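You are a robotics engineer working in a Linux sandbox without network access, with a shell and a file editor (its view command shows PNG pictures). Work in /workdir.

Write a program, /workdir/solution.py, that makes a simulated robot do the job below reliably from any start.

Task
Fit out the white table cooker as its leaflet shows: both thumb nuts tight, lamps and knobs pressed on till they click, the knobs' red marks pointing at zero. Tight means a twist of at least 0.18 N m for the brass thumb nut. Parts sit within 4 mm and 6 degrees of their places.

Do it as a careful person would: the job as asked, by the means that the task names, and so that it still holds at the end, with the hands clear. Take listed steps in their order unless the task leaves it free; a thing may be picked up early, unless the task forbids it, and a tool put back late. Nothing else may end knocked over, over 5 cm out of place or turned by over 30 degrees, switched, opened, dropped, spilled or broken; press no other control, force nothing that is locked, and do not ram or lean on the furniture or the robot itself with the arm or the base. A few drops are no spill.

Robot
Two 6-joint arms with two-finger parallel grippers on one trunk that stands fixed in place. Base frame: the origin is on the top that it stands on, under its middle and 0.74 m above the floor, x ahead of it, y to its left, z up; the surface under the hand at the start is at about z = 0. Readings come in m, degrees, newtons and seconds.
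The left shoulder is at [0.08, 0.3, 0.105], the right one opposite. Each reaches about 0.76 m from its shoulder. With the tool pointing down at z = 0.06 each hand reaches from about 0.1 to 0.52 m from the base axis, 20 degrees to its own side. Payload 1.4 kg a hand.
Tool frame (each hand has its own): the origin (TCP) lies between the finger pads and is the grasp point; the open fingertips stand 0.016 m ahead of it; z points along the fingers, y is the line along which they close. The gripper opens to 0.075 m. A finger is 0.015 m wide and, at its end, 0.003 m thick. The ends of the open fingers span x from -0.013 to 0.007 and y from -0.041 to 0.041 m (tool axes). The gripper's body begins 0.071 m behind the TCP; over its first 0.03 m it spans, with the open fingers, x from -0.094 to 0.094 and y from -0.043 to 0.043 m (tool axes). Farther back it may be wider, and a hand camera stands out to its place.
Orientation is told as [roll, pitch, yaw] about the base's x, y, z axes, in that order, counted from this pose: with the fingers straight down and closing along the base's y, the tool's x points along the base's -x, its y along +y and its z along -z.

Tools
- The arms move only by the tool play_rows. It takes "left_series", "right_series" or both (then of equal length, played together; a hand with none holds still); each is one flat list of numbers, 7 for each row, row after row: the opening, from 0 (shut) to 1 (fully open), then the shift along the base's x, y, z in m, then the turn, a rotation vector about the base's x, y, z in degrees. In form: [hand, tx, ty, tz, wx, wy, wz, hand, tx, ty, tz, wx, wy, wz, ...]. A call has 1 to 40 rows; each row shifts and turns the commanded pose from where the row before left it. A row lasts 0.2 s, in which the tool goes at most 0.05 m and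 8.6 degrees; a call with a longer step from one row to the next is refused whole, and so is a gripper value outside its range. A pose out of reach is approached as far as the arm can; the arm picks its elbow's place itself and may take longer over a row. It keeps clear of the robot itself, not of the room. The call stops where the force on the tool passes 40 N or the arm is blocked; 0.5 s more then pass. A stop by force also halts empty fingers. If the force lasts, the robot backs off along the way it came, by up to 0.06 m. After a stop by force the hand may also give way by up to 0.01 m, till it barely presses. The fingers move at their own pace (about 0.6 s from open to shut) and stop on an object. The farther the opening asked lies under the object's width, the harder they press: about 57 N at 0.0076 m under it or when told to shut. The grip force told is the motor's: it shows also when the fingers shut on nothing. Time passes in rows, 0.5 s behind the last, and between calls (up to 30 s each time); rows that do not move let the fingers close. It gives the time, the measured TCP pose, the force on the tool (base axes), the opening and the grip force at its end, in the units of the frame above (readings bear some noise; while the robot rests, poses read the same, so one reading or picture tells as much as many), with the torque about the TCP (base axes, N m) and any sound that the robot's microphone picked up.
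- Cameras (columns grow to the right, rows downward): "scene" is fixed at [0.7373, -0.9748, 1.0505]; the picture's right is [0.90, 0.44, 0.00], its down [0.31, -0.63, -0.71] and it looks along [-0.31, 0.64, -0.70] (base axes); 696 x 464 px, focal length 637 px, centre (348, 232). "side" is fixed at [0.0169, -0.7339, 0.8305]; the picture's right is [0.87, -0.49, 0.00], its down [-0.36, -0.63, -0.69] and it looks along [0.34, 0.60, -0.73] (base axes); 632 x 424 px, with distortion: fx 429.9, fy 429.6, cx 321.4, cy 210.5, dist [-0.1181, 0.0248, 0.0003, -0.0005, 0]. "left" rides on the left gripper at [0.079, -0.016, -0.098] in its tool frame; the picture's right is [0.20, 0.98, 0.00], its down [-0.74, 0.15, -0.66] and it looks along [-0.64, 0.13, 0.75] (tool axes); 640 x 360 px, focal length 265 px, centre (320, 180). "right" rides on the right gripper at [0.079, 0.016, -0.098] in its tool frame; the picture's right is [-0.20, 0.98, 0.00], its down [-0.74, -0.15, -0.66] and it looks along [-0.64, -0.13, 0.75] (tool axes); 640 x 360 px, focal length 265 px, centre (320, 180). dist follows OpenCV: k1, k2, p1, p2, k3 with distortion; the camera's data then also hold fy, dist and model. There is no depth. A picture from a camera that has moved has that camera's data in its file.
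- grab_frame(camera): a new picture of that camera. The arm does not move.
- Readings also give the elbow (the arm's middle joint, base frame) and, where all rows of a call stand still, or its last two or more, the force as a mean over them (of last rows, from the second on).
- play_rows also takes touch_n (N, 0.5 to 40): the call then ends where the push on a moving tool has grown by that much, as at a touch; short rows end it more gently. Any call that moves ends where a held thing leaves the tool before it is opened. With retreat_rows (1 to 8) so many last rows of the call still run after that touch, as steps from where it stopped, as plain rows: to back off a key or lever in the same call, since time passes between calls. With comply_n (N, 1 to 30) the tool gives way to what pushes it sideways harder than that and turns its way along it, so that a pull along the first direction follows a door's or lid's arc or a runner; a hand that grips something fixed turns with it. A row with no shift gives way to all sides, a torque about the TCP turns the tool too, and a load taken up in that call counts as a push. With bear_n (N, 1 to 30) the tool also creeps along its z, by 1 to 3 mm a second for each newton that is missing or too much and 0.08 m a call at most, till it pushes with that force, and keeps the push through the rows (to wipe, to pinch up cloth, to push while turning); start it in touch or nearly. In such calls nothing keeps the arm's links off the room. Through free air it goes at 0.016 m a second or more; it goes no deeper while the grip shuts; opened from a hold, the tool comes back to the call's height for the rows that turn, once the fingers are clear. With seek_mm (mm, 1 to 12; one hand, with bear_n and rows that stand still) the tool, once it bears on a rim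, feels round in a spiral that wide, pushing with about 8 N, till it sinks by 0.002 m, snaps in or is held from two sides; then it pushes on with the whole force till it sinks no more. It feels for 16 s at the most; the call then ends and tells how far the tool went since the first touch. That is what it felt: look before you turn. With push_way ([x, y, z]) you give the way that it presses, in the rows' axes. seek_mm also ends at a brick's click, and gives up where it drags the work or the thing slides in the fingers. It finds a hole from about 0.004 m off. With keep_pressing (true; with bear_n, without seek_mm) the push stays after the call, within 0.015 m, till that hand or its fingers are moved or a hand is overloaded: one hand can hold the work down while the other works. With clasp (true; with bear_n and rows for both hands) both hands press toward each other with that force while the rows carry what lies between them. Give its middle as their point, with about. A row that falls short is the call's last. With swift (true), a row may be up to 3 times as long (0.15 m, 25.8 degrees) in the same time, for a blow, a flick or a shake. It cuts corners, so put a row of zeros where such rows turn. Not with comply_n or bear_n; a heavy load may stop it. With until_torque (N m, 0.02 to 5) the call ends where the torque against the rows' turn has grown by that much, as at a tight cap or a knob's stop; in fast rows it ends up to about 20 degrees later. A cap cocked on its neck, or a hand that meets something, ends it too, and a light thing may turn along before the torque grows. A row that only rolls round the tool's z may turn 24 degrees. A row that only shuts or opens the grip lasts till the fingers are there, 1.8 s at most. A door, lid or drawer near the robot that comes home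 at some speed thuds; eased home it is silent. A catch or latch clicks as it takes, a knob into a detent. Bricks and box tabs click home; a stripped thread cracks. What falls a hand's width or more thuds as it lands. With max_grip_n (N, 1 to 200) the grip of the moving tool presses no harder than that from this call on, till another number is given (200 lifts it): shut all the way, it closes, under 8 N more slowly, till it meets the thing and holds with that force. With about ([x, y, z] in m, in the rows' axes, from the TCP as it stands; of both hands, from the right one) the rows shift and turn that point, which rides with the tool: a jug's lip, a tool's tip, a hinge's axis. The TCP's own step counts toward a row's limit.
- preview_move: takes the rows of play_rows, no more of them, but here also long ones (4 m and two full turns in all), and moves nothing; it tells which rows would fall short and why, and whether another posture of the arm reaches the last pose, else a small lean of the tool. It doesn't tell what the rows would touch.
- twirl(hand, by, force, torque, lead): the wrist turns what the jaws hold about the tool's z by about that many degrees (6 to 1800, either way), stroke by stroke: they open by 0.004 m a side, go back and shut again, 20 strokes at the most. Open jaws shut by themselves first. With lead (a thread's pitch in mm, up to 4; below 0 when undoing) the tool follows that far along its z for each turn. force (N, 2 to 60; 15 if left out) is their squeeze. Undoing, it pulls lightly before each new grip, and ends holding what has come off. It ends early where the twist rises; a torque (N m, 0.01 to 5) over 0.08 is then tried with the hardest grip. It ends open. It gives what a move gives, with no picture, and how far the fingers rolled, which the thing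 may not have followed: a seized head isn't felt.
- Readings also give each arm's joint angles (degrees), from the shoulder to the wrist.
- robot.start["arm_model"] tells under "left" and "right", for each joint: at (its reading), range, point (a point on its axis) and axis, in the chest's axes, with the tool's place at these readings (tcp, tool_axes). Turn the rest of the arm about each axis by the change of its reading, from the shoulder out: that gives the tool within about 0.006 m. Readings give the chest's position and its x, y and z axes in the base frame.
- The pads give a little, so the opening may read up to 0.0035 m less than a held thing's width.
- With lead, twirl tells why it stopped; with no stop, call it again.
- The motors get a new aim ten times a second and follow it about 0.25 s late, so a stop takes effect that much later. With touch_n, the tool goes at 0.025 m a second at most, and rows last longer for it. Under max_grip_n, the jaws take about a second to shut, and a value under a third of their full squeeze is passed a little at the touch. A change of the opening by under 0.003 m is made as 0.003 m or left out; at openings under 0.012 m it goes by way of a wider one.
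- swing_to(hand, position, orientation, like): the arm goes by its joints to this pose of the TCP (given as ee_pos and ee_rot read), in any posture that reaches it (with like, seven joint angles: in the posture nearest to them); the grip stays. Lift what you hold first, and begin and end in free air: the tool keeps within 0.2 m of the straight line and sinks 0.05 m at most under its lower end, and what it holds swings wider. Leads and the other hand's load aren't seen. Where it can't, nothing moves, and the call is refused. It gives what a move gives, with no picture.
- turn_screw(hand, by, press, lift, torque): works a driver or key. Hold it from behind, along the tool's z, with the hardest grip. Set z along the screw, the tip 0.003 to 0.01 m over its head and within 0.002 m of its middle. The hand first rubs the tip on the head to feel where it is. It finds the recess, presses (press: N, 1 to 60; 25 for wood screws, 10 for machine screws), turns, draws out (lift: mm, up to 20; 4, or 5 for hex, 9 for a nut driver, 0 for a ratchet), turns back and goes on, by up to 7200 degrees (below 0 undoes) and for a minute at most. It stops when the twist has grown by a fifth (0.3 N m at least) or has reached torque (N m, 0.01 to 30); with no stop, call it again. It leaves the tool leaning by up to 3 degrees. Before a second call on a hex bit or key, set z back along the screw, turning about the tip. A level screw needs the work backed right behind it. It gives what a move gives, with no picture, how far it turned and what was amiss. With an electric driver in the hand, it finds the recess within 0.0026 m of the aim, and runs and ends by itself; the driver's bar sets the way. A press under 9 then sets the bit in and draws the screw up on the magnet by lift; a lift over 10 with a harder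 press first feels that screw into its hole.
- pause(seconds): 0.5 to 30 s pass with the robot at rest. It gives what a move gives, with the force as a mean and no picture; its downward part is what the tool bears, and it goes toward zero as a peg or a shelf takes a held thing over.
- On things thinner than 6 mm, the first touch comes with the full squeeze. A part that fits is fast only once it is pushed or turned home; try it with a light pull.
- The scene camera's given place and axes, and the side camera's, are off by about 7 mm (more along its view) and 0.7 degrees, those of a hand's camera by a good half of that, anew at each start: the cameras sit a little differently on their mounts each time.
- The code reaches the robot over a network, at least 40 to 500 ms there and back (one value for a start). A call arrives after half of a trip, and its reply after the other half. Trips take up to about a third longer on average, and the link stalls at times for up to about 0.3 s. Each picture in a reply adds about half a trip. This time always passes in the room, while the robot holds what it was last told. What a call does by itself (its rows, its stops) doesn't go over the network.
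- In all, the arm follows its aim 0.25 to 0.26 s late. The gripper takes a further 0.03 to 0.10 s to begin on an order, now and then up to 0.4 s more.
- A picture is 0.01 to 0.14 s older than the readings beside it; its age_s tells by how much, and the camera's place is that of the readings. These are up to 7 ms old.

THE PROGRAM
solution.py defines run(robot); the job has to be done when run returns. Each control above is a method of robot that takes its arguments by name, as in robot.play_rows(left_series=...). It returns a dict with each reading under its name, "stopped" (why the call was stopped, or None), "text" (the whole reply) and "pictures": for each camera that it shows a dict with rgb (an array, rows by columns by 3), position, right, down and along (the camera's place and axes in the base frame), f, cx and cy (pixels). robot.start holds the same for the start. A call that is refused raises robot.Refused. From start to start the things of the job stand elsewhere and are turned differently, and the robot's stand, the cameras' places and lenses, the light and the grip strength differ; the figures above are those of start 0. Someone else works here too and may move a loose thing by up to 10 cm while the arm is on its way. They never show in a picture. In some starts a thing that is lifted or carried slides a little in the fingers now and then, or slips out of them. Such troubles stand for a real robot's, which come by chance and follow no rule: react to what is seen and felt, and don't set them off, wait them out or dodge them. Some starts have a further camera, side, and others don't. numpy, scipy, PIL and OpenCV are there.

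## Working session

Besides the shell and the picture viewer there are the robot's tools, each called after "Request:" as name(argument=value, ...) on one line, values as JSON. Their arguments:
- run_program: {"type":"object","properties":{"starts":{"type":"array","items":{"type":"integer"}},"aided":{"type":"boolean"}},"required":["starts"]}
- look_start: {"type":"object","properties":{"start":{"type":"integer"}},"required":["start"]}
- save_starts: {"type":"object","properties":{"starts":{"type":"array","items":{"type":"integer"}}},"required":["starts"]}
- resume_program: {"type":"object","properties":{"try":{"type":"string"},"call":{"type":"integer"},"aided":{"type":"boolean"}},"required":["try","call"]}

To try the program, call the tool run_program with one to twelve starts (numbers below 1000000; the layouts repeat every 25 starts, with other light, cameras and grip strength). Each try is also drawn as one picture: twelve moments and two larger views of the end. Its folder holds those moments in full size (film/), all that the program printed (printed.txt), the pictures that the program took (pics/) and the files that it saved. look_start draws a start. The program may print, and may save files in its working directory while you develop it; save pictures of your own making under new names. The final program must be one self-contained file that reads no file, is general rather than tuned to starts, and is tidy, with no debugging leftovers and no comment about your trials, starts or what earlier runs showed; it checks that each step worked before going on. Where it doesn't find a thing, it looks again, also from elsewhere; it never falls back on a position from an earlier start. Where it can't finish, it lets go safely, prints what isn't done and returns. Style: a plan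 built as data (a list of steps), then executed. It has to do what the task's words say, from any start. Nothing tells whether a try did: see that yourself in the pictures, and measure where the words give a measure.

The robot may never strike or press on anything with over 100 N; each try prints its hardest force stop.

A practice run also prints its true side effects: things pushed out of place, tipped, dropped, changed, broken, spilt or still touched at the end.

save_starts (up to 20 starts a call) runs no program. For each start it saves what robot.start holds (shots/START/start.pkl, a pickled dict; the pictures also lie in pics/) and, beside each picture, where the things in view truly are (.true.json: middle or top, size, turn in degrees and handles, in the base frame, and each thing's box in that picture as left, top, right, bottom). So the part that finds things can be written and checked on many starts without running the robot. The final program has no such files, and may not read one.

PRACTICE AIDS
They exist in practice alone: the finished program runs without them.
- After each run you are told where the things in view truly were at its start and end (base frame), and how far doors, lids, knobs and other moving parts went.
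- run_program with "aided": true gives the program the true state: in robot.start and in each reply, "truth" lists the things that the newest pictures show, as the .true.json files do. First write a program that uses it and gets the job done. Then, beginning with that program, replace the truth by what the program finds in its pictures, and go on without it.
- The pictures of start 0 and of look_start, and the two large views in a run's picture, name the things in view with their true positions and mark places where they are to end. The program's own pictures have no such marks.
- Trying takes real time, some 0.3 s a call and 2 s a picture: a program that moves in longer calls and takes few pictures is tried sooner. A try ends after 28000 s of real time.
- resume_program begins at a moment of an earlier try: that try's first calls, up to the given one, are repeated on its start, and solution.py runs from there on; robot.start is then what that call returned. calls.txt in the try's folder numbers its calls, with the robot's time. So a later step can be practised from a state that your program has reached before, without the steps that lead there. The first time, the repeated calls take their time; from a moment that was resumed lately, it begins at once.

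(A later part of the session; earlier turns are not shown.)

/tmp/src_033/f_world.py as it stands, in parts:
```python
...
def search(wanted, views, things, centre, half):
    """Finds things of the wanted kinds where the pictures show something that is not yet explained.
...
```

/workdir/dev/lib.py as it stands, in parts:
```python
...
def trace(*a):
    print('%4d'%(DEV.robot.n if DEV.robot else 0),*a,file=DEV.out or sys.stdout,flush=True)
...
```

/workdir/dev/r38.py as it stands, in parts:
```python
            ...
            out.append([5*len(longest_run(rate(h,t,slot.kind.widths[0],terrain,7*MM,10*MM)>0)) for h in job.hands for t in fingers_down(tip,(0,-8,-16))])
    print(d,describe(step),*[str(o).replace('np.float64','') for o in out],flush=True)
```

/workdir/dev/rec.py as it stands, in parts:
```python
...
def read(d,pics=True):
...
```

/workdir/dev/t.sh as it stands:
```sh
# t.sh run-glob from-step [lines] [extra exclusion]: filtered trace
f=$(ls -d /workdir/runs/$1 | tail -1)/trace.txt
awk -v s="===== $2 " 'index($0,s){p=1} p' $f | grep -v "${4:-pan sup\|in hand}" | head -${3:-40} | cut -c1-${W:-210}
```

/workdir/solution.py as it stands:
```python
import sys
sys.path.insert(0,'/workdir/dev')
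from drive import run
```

View /workdir/v/fin0.png

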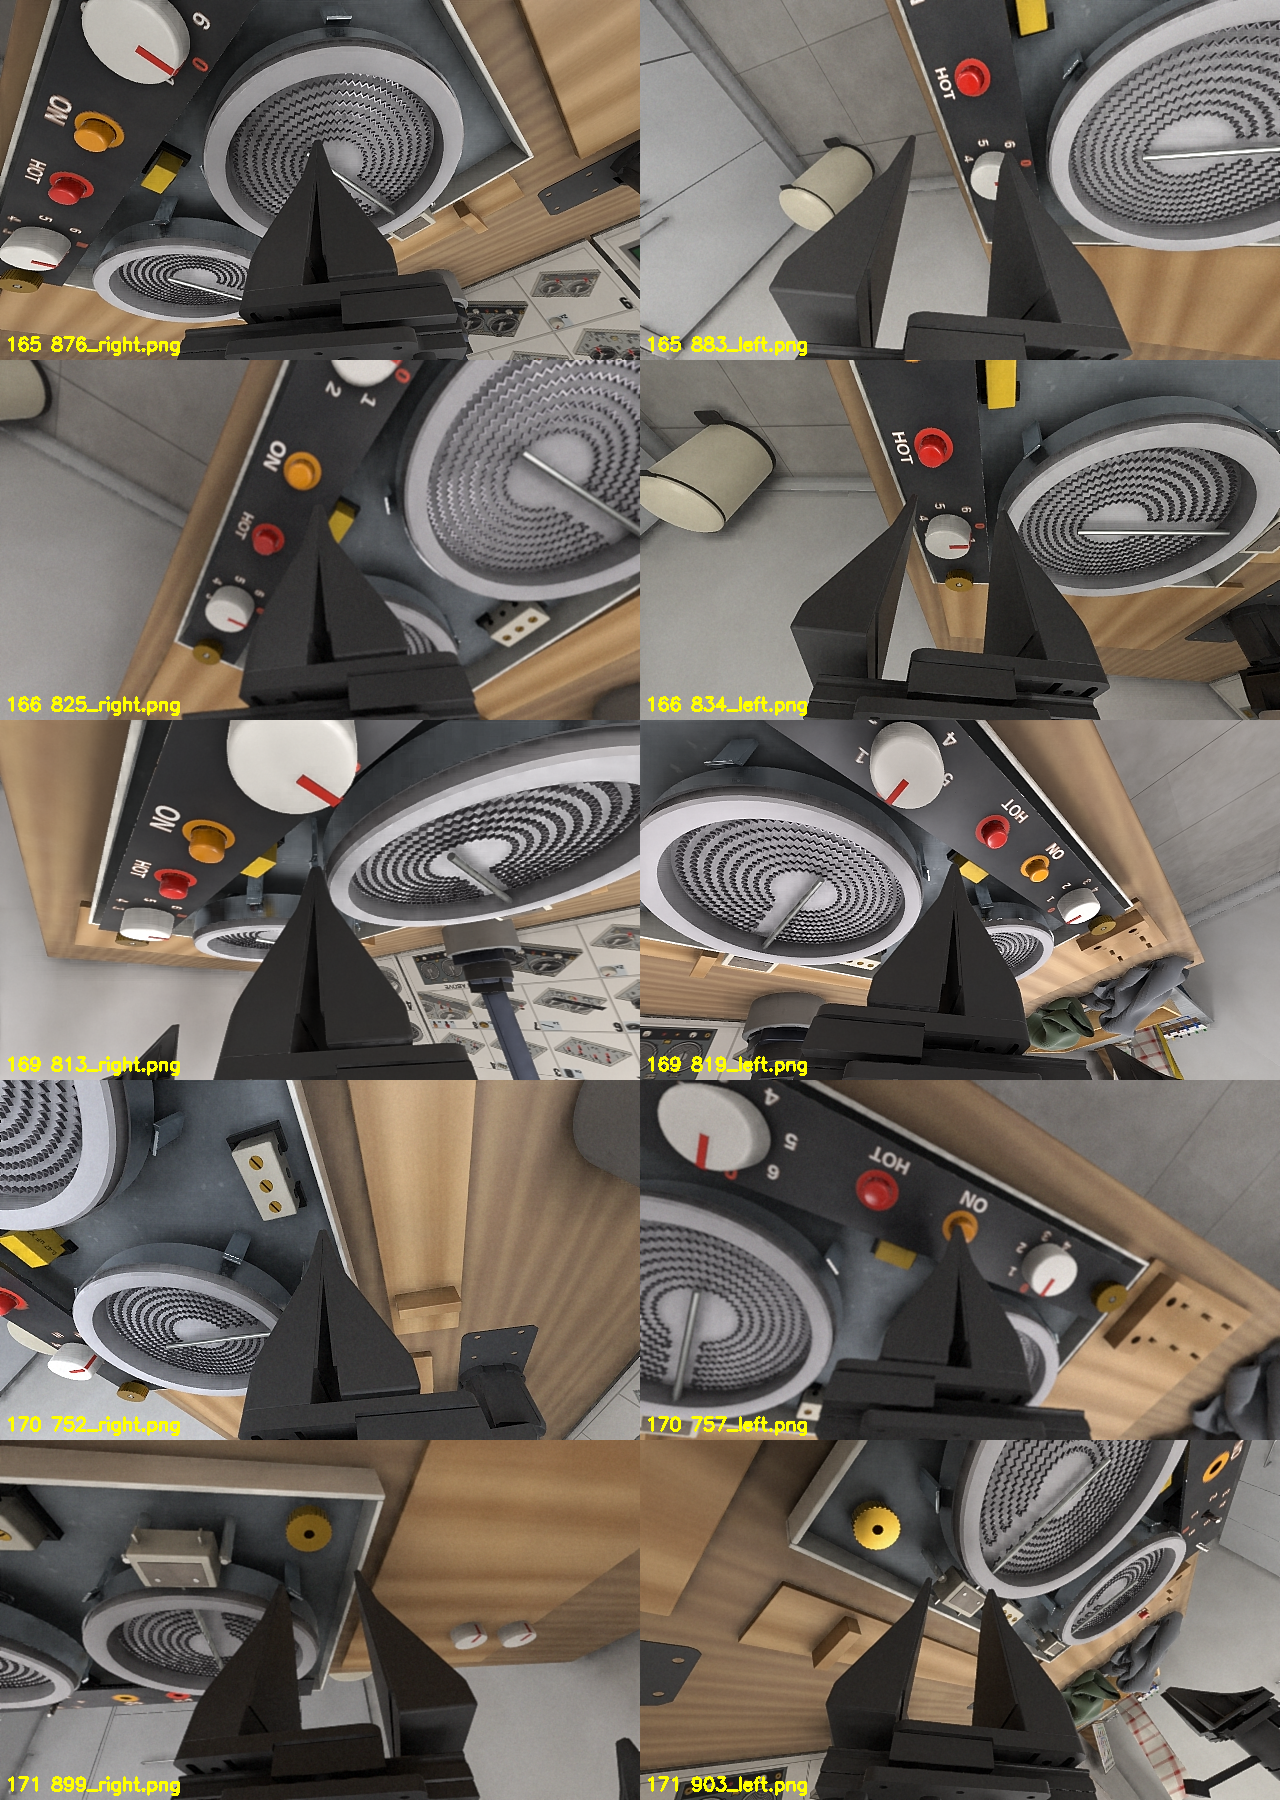

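```bash
cd /workdir; W=190 sh dev/t.sh 033_start171 15 140 'pan sup\|marks\|PAN' | sed 's/np.float64//g'
```

```text
 593 ===== 15 fit right thumb nut try 1 t 1105 real 2075
 593 plan thumb nut ['-9.00 right', '-0.14 left', '0.68 left'] tilt 7
 595 track thumb nut sup 0.82/0.83 n 81 mean 3.7 merit 1.21 moved [0.9 -0.2 0.0 | -0.0 -0.0 1.6] #225
 596 grip off [-0.6 -0.2 0.7 | -0.2 -0.3 0.2]
 597 width 24.1 of 26.0 force 28 [-0.9 0.2 2.0 | -0.3 -0.0 -0.1]
 599 track thumb nut sup 0.76/0.76 n 51 mean 3.1 merit 1.07 moved [-0.0 0.2 0.1 | -1.1 0.2 -0.4] #226
 599 in hand 1 [-0.1 0.1 -0.2 | -0.1 1.1 0.5]
 599 goal quality -9.02
 599 stopover [(1.0), (2.5290679861947796)] [0.258 0.188 0.008]
 604 track thumb nut sup 0.78/0.79 n 81 mean 3.6 merit 1.14 moved [-2.3 1.0 -0.0 | 0.0 -0.0 -0.2] #227
 604 plan thumb nut ['1.48 right', '0.11 left'] tilt 15
 607 track thumb nut sup 0.07/0.07 n 78 mean 1.0 merit 0.18 moved [0.3 -0.3 -0.0 | -0.0 0.0 -0.2] #228
 614 inspect thumb nut ((0.68), '[-0.2 0.1 0.0 | -0.0 0.0 14.3]', array([0., 0., 1.])) ['#229', '#230', '#231']
 614 TROUBLE the thumb nut lay otherwise than it had seemed 
 614 ===== 15 fit right thumb nut try 2 t 1153 real 2148
 614 plan thumb nut ['1.23 right', '-0.14 left'] tilt 15
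 617 track thumb nut sup 0.06/0.28 n 58 mean 3.9 merit 0.50 moved [2.4 -12.2 -0.1 | 0.0 -0.0 0.0] #232
 618 grip off [-4.4 2.2 -1.9 | 0.4 0.1 -0.6]
 620 grip off [-0.9 -1.4 3.4 | -0.0 -0.0 -0.2]
 622 grip off [0.0 -1.2 5.5 | -0.2 0.1 0.2]
 623 TROUBLE the fingers do not get down round the thumb nut 
 623 ===== 15 fit right thumb nut try 3 t 1175 real 2171
 623 plan thumb nut ['0.94 right', '-0.14 left'] tilt 8
 625 track thumb nut sup 0.39/0.53 n 36 mean 5.1 merit 1.01 moved [5.4 0.3 -0.0 | -0.0 0.0 0.3] #233
 626 grip off [-2.8 1.9 0.8 | -0.8 0.0 -0.3]
 628 grip off [1.4 -0.1 7.1 | -0.9 0.3 0.1]
 630 grip off [0.1 0.1 7.5 | -1.0 0.3 0.2]
 631 TROUBLE the fingers do not get down round the thumb nut 
 631 ===== 15 fit right thumb nut try 4 t 1186 real 2185
 631 plan thumb nut ['-9.00 right', '-0.14 left', '0.70 left'] tilt 22
 634 track thumb nut sup 0.90/0.89 n 95 mean 4.1 merit 1.31 moved [-0.2 1.0 -0.1 | -0.0 0.1 0.7] #234
 635 grip off [0.2 -0.5 1.1 | -0.1 0.3 -0.1]
 636 width 24.8 of 26.0 force 28 [0.3 -0.3 1.2 | -0.0 0.3 -0.2]
 638 track thumb nut sup 0.95/0.95 n 51 mean 3.6 merit 1.31 moved [-0.0 0.1 -0.2 | -0.2 0.3 0.6] #235
 638 in hand 1 [0.1 0.1 0.2 | -0.1 0.3 -0.6]
 638 goal quality -9.23
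 638 stopover [(1.0), (3.0)] [ 0.238 -0.144  0.008]
 643 track thumb nut sup 0.58/0.58 n 95 mean 4.2 merit 1.00 moved [-3.0 -0.4 0.0 | -0.0 -0.1 -0.5] #236
 643 plan thumb nut ['1.68 right', '-8.85 left'] tilt 0
 646 track thumb nut sup 0.10/0.77 n 82 mean 4.4 merit 1.13 moved [7.9 2.1 0.1 | -0.0 -0.0 -2.3] #237
 647 grip off [0.3 -0.7 -1.0 | -0.2 0.1 0.1]
 648 width 24.8 of 26.0 force 28 [0.5 -0.8 -0.5 | -0.1 0.0 0.0]
 650 track thumb nut sup 0.68/0.71 n 52 mean 2.3 merit 0.93 moved [-0.7 0.8 0.2 | -0.4 -0.3 -0.8] #238
 650 in hand 1 [1.1 -0.0 -0.2 | 0.0 -0.5 0.8]
 650 goal quality 1.5
 652 track thumb nut sup 0.78/0.77 n 51 mean 2.7 merit 1.05 moved [0.1 -0.7 -0.3 | 0.4 -0.2 -0.3] #239
 652 in hand 1 [0.7 -0.1 0.3 | 0.1 -0.4 0.3]
 654 dab 0 hover [-0.5  0.9  7.8] aim [0. 0.] landed [-2.8  0.4 -4.3] [-0.8  0.8  0. ] [-0.9, -0.3, -0.5]
 656 track thumb nut sup 0.79/0.80 n 53 mean 2.8 merit 1.07 moved [0.1 -0.7 -0.2 | 0.5 -0.2 -0.1] #240
 656 in hand 1 [0.7 -0.1 0.2 | 0.2 -0.5 0.1]
 656 seen [-1.6 -0.4 1.8 | -0.1 -0.3 0.2] high 1.9 early 0 IN
 659 track thumb nut sup 0.03/0.03 n 82 mean -5.8 merit -0.54 moved [0.0 0.2 0.7 | -0.0 0.0 0.2] #241
 659 CHECK right thumb nut None
 665 track thumb nut sup 0.06/0.05 n 83 mean -5.6 merit -0.50 moved [-0.1 -0.0 -0.4 | -0.0 -0.0 0.1] #242
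 665 CHECK right thumb nut None
 665 track thumb nut sup 0.07/0.04 n 87 mean -5.7 merit -0.50 moved [0.2 0.1 0.9 | 0.0 -0.0 0.1] #243
 665 CHECK right thumb nut None
 665 track thumb nut sup 0.17/0.17 n 75 mean -5.6 merit -0.40 moved [0.4 0.3 0.5 | -0.0 0.0 0.0] #244
 665 CHECK right thumb nut None
 671 inspect thumb nut None ['#245', '#246', '#247']
 683 rescan [ 0.45  -0.156] missing [] ['#248', '#249', '#250', '#251', '#252', '#253']
 683 TROUBLE the thumb nut was not where it had been 
 683 ===== 15 fit right thumb nut try 5 t 1275 real 2341
 683 plan thumb nut ['0.66 right', '-0.14 left', '0.36 right', '0.68 left'] tilt 37
 686 track thumb nut sup 0.11/0.30 n 74 mean 3.7 merit 0.44 moved [-7.1 12.4 -0.2 | 0.0 0.0 -0.3] #254
 687 grip off [-0.1 -1.5 0.8 | 0.1 0.4 0.4]
 688 width 24.1 of 26.0 force 29 [1.6 -1.0 1.3 | 0.2 0.4 0.1]
 690 track thumb nut sup 0.73/0.42 n 59 mean 1.5 merit 0.86 moved [-0.3 0.6 -0.5 | -1.7 -1.9 0.3] #255
 690 in hand 1 [0.8 0.2 0.0 | -0.4 -2.5 -0.1]
 690 goal quality -9.53
 690 stopover [(0.864023139527831), (3.0)] [ 0.238 -0.144  0.008]
 695 track thumb nut sup 0.39/0.62 n 70 mean 3.5 merit 0.95 moved [-0.6 3.6 0.1 | -0.0 -0.1 0.5] #256
 695 plan thumb nut ['1.48 right', '-8.85 left'] tilt 15
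 698 track thumb nut sup 0.87/0.88 n 89 mean 4.8 merit 1.34 moved [3.0 2.1 0.1 | -0.0 -0.1 0.8] #257
 699 grip off [0.3 0.0 -1.2 | 0.2 -0.1 0.1]
 700 width 24.5 of 26.0 force 28 [0.2 1.2 0.2 | -0.2 0.1 -0.4]
 702 track thumb nut sup 0.85/0.86 n 49 mean 5.2 merit 1.36 moved [1.4 0.6 0.8 | -0.2 0.1 0.1] #258
 702 in hand 1 [-1.6 -0.1 -0.4 | 0.1 0.2 -0.1]
 702 goal quality 1.35
 704 track thumb nut sup 0.91/0.90 n 47 mean 4.3 merit 1.33 moved [0.2 -1.6 0.9 | -1.1 0.2 1.0] #260
 704 in hand 1 [-1.8 -0.1 -0.4 | 0.2 -1.0 -1.1]
 707 dab 0 hover [ 0.3 -1.7  6.3] aim [0. 0.] landed [-1.4 -0.2 -5.4] [0.5 0.6 0. ] [-0.4, 0.8, 1.8]
 709 track thumb nut sup 0.95/0.95 n 46 mean 4.1 merit 1.35 moved [0.4 -1.7 0.7 | -0.6 -0.0 0.3] #261
 709 in hand 1 [-1.9 0.0 -0.3 | 0.0 -0.6 -0.3]
 709 seen [-1.3 6.8 1.1 | 0.9 -0.3 -0.1] high 1.3 early 0 IN
 712 track thumb nut sup 0.12/0.20 n 84 mean -0.1 merit 0.09 moved [-0.4 1.0 -5.6 | 0.0 -0.0 0.2] #262
 712 CHECK right thumb nut None
 718 track thumb nut sup 0.07/0.08 n 80 mean -0.5 merit 0.02 moved [-0.7 0.3 -1.8 | -0.0 -0.0 0.6] #264
 718 CHECK right thumb nut None
 718 track thumb nut sup 0.13/0.12 n 83 mean -0.9 merit 0.02 moved [-0.5 -0.0 0.2 | -0.0 -0.0 -0.2] #265
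 718 CHECK right thumb nut None
 718 track thumb nut sup 0.15/0.17 n 88 mean -0.6 merit 0.07 moved [-1.2 -0.7 -2.2 | 0.0 -0.0 0.3] #266
 718 CHECK right thumb nut None
 724 inspect thumb nut None ['#267', '#268', '#269']
 736 rescan [ 0.451 -0.148] missing [] ['#270', '#271', '#272', '#273', '#274', '#275']
 736 TROUBLE the thumb nut was not where it had been 
 736 ===== 15 fit right thumb nut try 6 t 1379 real 2517
 736 plan thumb nut ['-9.00 right', '-9.00 left', '-0.10 right', '-0.10 left'] tilt 45
 739 track thumb nut sup 0.27/0.37 n 100 mean 3.9 merit 0.73 moved [-0.4 -5.3 0.0 | 0.0 0.0 -0.4] #276
 740 grip off [-1.7 1.3 -0.8 | -0.3 -0.4 -0.1]
 741 width 24.1 of 26.0 force 29 [-1.6 1.1 -0.2 | -0.2 -0.4 -0.1]
 743 track thumb nut sup 0.35/0.30 n 74 mean 2.3 merit 0.57 moved [-0.1 -0.5 0.4 | -2.2 -0.1 -0.3] #277
 743 in hand 1 [-0.7 -0.2 0.0 | 0.4 -2.2 0.1]
 743 goal quality -17.33
 743 stopover [(1.0), (1.2)] [0.322 0.314 0.021]
 748 track thumb nut sup 0.09/0.06 n 66 mean -2.7 merit -0.38 moved [-7.9 -9.6 0.0 | 0.0 -0.0 -1.0] #278
 754 inspect thumb nut ((0.7), '[-21.8 -13.0 -9.7 | -62.6 18.8 -22.8]', array([0.581, 0.018, 0.814])) ['#279', '#280', '#281']
 754 TROUBLE the thumb nut lay otherwise than it had seemed 
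 754 ===== 15 fit right thumb nut try 7 t 1428 real 2589
 761 inspect thumb nut ((0.39), '[3.7 1.5 -5.7 | 65.8 85.1 49.9]', array([ 0.981, -0.049,  0.189])) ['#282', '#283', '#284']
 761 plan thumb nut ['-1.18 right', '-9.00 left', '-0.10 right'] tilt 11
 763 track thumb nut sup 0.51/0.68 n 50 mean 3.8 merit 1.05 moved [1.8 2.3 -0.0 | -0.0 -0.0 0.3] #285
 764 grip off [-0.3 0.1 6.5 | 0.8 0.1 0.3]
 766 grip off [0.3 1.9 7.0 | 0.2 0.1 -0.1]
 768 grip off [0.7 0.6 6.4 | 0.6 0.0 -0.0]
 769 TROUBLE the fingers do not get down round the thumb nut 
 769 ===== 15 fit right thumb nut try 8 t 1457 real 2631
 769 plan thumb nut ['-9.00 right', '-9.03 left', '0.77 left'] tilt 21
 772 track thumb nut sup 0.76/0.77 n 62 mean 5.2 merit 1.29 moved [-0.6 -0.1 -0.0 | 0.0 -0.0 1.1] #286
 773 grip off [0.1 -0.5 -0.4 | 0.3 0.1 0.3]
 774 width 23.5 of 26.0 force 29 [0.6 0.3 0.6 | -0.1 0.3 0.3]
 776 track thumb nut sup 0.81/0.82 n 46 mean 3.7 merit 1.18 moved [1.3 0.4 0.8 | 0.7 -4.4 1.0] #287
 776 in hand 1 [-1.6 0.2 -0.3 | -0.3 -4.4 -1.1]
 776 goal quality -9.17
 776 stopover [(1.0), (1.2)] [0.422 0.3   0.008]
 781 track thumb nut sup 0.87/0.87 n 71 mean 4.6 merit 1.33 moved [-1.1 -1.0 0.0 | 0.0 -0.0 -0.1] #288
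 781 plan thumb nut ['-8.75 right', '0.11 left', '0.68 left'] tilt 7
 783 track thumb nut sup 0.86/0.86 n 81 mean 3.3 merit 1.19 moved [0.8 1.3 0.0 | 0.0 -0.0 2.5] #289
 784 grip off [2.3 -1.5 -1.2 | -0.1 -0.1 0.3]
 786 grip off [0.9 -1.3 -2.0 | 0.1 -0.0 0.3]
 787 width 23.5 of 26.0 force 29 [0.1 -0.6 -0.3 | 0.0 0.0 0.3]
 789 track thumb nut sup 0.77/0.76 n 52 mean 2.3 merit 0.99 moved [-0.6 -0.6 0.0 | -0.9 0.8 0.2] #290
 789 in hand 1 [0.8 0.2 0.1 | -0.3 1.1 -0.2]
 789 goal quality -9.02
 789 stopover [(1.0), (2.52746685756063)] [0.258 0.188 0.008]
 794 track thumb nut sup 0.44/0.77 n 81 mean 3.6 merit 1.11 moved [-3.5 3.1 -0.0 | 0.0 -0.0 -0.4] #291
 794 plan thumb nut ['1.70 right', '0.36 left'] tilt 15
 797 track thumb nut sup 0.05/0.25 n 71 mean 3.2 merit 0.34 moved [-10.5 -9.6 -0.1 | 0.0 -0.0 -0.9] #292
 804 inspect thumb nut ((0.68), '[-0.6 -1.3 0.0 | -0.0 0.0 145.7]', array([0., 0., 1.])) ['#293', '#294', '#295']
 804 TROUBLE the thumb nut lay otherwise than it had seemed 
```

```bash
cd /workdir; cat > dev/r39.py <<'EOF'
import glob,re,math,collections
R=[]
for f in sorted(glob.glob('runs/02[4-9]_*/trace.txt')+glob.glob('runs/03[023]_*/trace.txt')):
    L=open(f).read().split('\n');step=''
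    for i,l in enumerate(L):
        if '=====' in l: step=' '.join(l.split()[3:6])
        m=re.search(r'seen \[(\S+) (\S+) (\S+) \|.* IN',l)
        if m:
            j=next((k for k in range(i,len(L)) if '=====' in L[k]),len(L));bad=any('TROUBLE' in x for x in L[i:j])
            R.append((math.hypot(float(m[1]),float(m[2])),bad,f[5:17],step,l.strip()[:70]))
R.sort(reverse=True);print(len(R),sum(r[1] for r in R))
for r in R[:28]: print('%.1f'%r[0],*r[1:])
print();
for r in R[28:]:
    if r[1]: print('%.1f'%r[0],*r[1:])
EOF
python3 dev/r39.py
```

```text
995 7
9.4 False 024_start117 fit control panel 556 seen [-2.7 -9.0 3.6 | 0.4 -0.4 0.2] high 5.0 early 0 IN
6.9 True 033_start171 fit right thumb 709 seen [-1.3 6.8 1.1 | 0.9 -0.3 -0.1] high 1.3 early 0 IN
5.8 False 028_start135 fit right element 333 seen [-1.8 -5.5 -0.1 | 3.6 -0.4 7.1] high 5.2 early 0 IN
5.5 False 028_start134 fit left element 456 seen [-4.3 -3.4 3.0 | -1.1 0.5 0.5] high 4.7 early 0 IN
5.1 True 028_start131 fit right element 542 seen [2.9 4.2 -1.2 | -0.0 0.5 0.5] high -0.3 early 0 IN
4.8 False 025_start119 fit left element 428 seen [-0.2 -4.8 0.4 | 1.0 -1.6 1.4] high 3.1 early 0 IN
4.8 False 033_start171 fit spring 6 357 seen [3.1 3.6 -11.1 | -1.2 0.9 -0.1] high -10.9 early 0 IN
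4.7 False 028_start137 fit right element 499 seen [-0.8 -4.6 -0.4 | 1.9 -0.7 4.5] high 2.4 early 0 IN
4.2 False 024_start113 fit right element 330 seen [-0.5 -4.2 0.0 | 2.3 -0.7 5.2] high 3.5 early 0 IN
4.2 False 028_start133 fit left element 607 seen [-3.8 1.8 -0.4 | -3.2 -2.6 5.4] high 5.5 early 0 IN
4.1 False 032_start160 fit right knob 874 seen [-0.5 4.1 -0.6 | 0.3 -0.3 0.2] high -0.5 early 0 IN
4.1 False 028_start135 fit left element 382 seen [2.0 3.6 0.1 | -2.5 0.2 -5.9] high 3.6 early 0 IN
4.0 False 028_start134 fit red lamp 758 seen [-0.2 4.0 -2.8 | 0.4 1.8 0.6] high -2.6 early 0 IN
3.8 False 025_start124 fit right element 357 seen [-0.2 -3.8 -0.1 | 2.8 -0.4 4.5] high 4.0 early 0 IN
3.7 False 032_start165 fit right knob 754 seen [-3.7 0.5 -0.6 | -0.4 -0.0 0.2] high -0.5 early 0 IN
3.7 False 028_start136 fit right element 462 seen [0.0 -3.7 -0.8 | 2.7 -0.3 5.0] high 3.2 early 0 IN
3.6 False 026_start121 fit right knob 864 seen [-0.6 3.5 -1.1 | -0.4 0.4 0.3] high -0.9 early 0 IN
3.5 False 033_start171 fit spring 1 117 seen [-2.6 -2.3 -3.7 | 1.2 1.0 0.3] high -3.5 early 0 IN
3.4 True 025_start124 fit right thumb 507 seen [1.0 3.3 -0.0 | -12.7 13.6 1.1] high 3.8 early 0 IN
3.4 False 032_start162 fit orange lamp 773 seen [-2.7 2.1 -1.1 | 3.3 5.8 0.7] high -0.3 early 0 IN
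3.4 False 024_start112 fit spring 3 126 seen [-2.7 2.0 -0.7 | 2.8 1.1 0.0] high -0.3 early 0 IN
3.4 False 028_start142 fit right element 451 seen [-1.0 -3.2 0.2 | 1.5 -1.3 3.3] high 3.1 early 0 IN
3.3 False 024_start109 fit orange lamp 611 seen [-3.3 0.4 -0.5 | 3.2 5.7 -0.1] high 0.3 early 6 IN
3.3 False 028_start132 fit right thumb 556 seen [-0.6 3.2 0.7 | 2.8 -0.3 -0.5] high 1.4 early 0 IN
3.2 False 025_start130 fit right element 397 seen [0.3 -3.2 0.3 | 0.8 -0.7 3.4] high 1.8 early 0 IN
3.2 False 033_start166 fit left element 302 seen [0.8 -3.1 0.2 | -0.0 0.3 0.3] high 0.7 early 0 IN
3.2 False 033_start171 fit spring 3 181 seen [-0.0 3.2 -7.2 | 2.5 0.8 0.3] high -6.9 early 0 IN
3.2 False 028_start138 fit red lamp 640 seen [3.0 -1.0 -0.1 | -1.3 -2.6 0.9] high 0.2 early 0 IN

2.5 True 028_start142 fit right thumb 609 seen [-2.5 0.4 3.7 | -1.4 -0.1 0.3] high 4.0 early 0 IN
2.4 True 028_start134 fit right element 405 seen [-1.9 -1.5 4.3 | -0.5 -0.2 -0.1] high 5.1 early 0 IN
1.9 True 032_start160 fit right element 532 seen [-1.0 -1.6 4.9 | -0.0 0.2 -0.3] high 5.3 early 0 IN
1.6 True 033_start171 fit right thumb 656 seen [-1.6 -0.4 1.8 | -0.1 -0.3 0.2] high 1.9 early 0 IN
```

```bash
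cd /workdir; export OMP_NUM_THREADS=1; python3 dev/build.py /workdir/solution.py; python3 -m py_compile solution.py && echo ok; cp solution.py dev/solution_034.py; cp -r src /tmp/src_034; wc -l solution.py; grep -n "TRACE\|open(" solution.py | head; head -40 solution.py
```

```text
unused local bare_table _view
unused function run
unused function review
unused function press
unused function run_down
unused function tighten
unused name _
/workdir/solution.py 2548 lines
ok
2548 solution.py
"""Fits out the table cooker in the order of its leaflet.

Each hand's camera is first calibrated on the cooker's pan, and the loose parts are found by matching models of
them to the pictures. PLAN then lists the steps; Job carries them out, checks each one by sight, feel or sound,
and tries again where a check fails.
"""
import collections
import contextlib
import itertools
import math

import cv2
import numpy as np
from scipy import ndimage
from scipy.spatial.transform import Rotation

cv2.setNumThreads(1)

MM = 0.001
DEG = math.pi / 180
EX, EY, EZ = np.eye(3)
HANDS = ("left", "right")
FAR = 9.0


# ------------------------------------------------------------------------------------------------
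# Frames
# ------------------------------------------------------------------------------------------------

def rot(w):
    """Rotation matrix of a rotation vector."""
    return cv2.Rodrigues(np.asarray(w, float))[0]


def rotvec(R):
    return Rotation.from_matrix(R[:3, :3]).as_rotvec()


def frame(R=None, p=(0, 0, 0)):
    T = np.eye(4)
```

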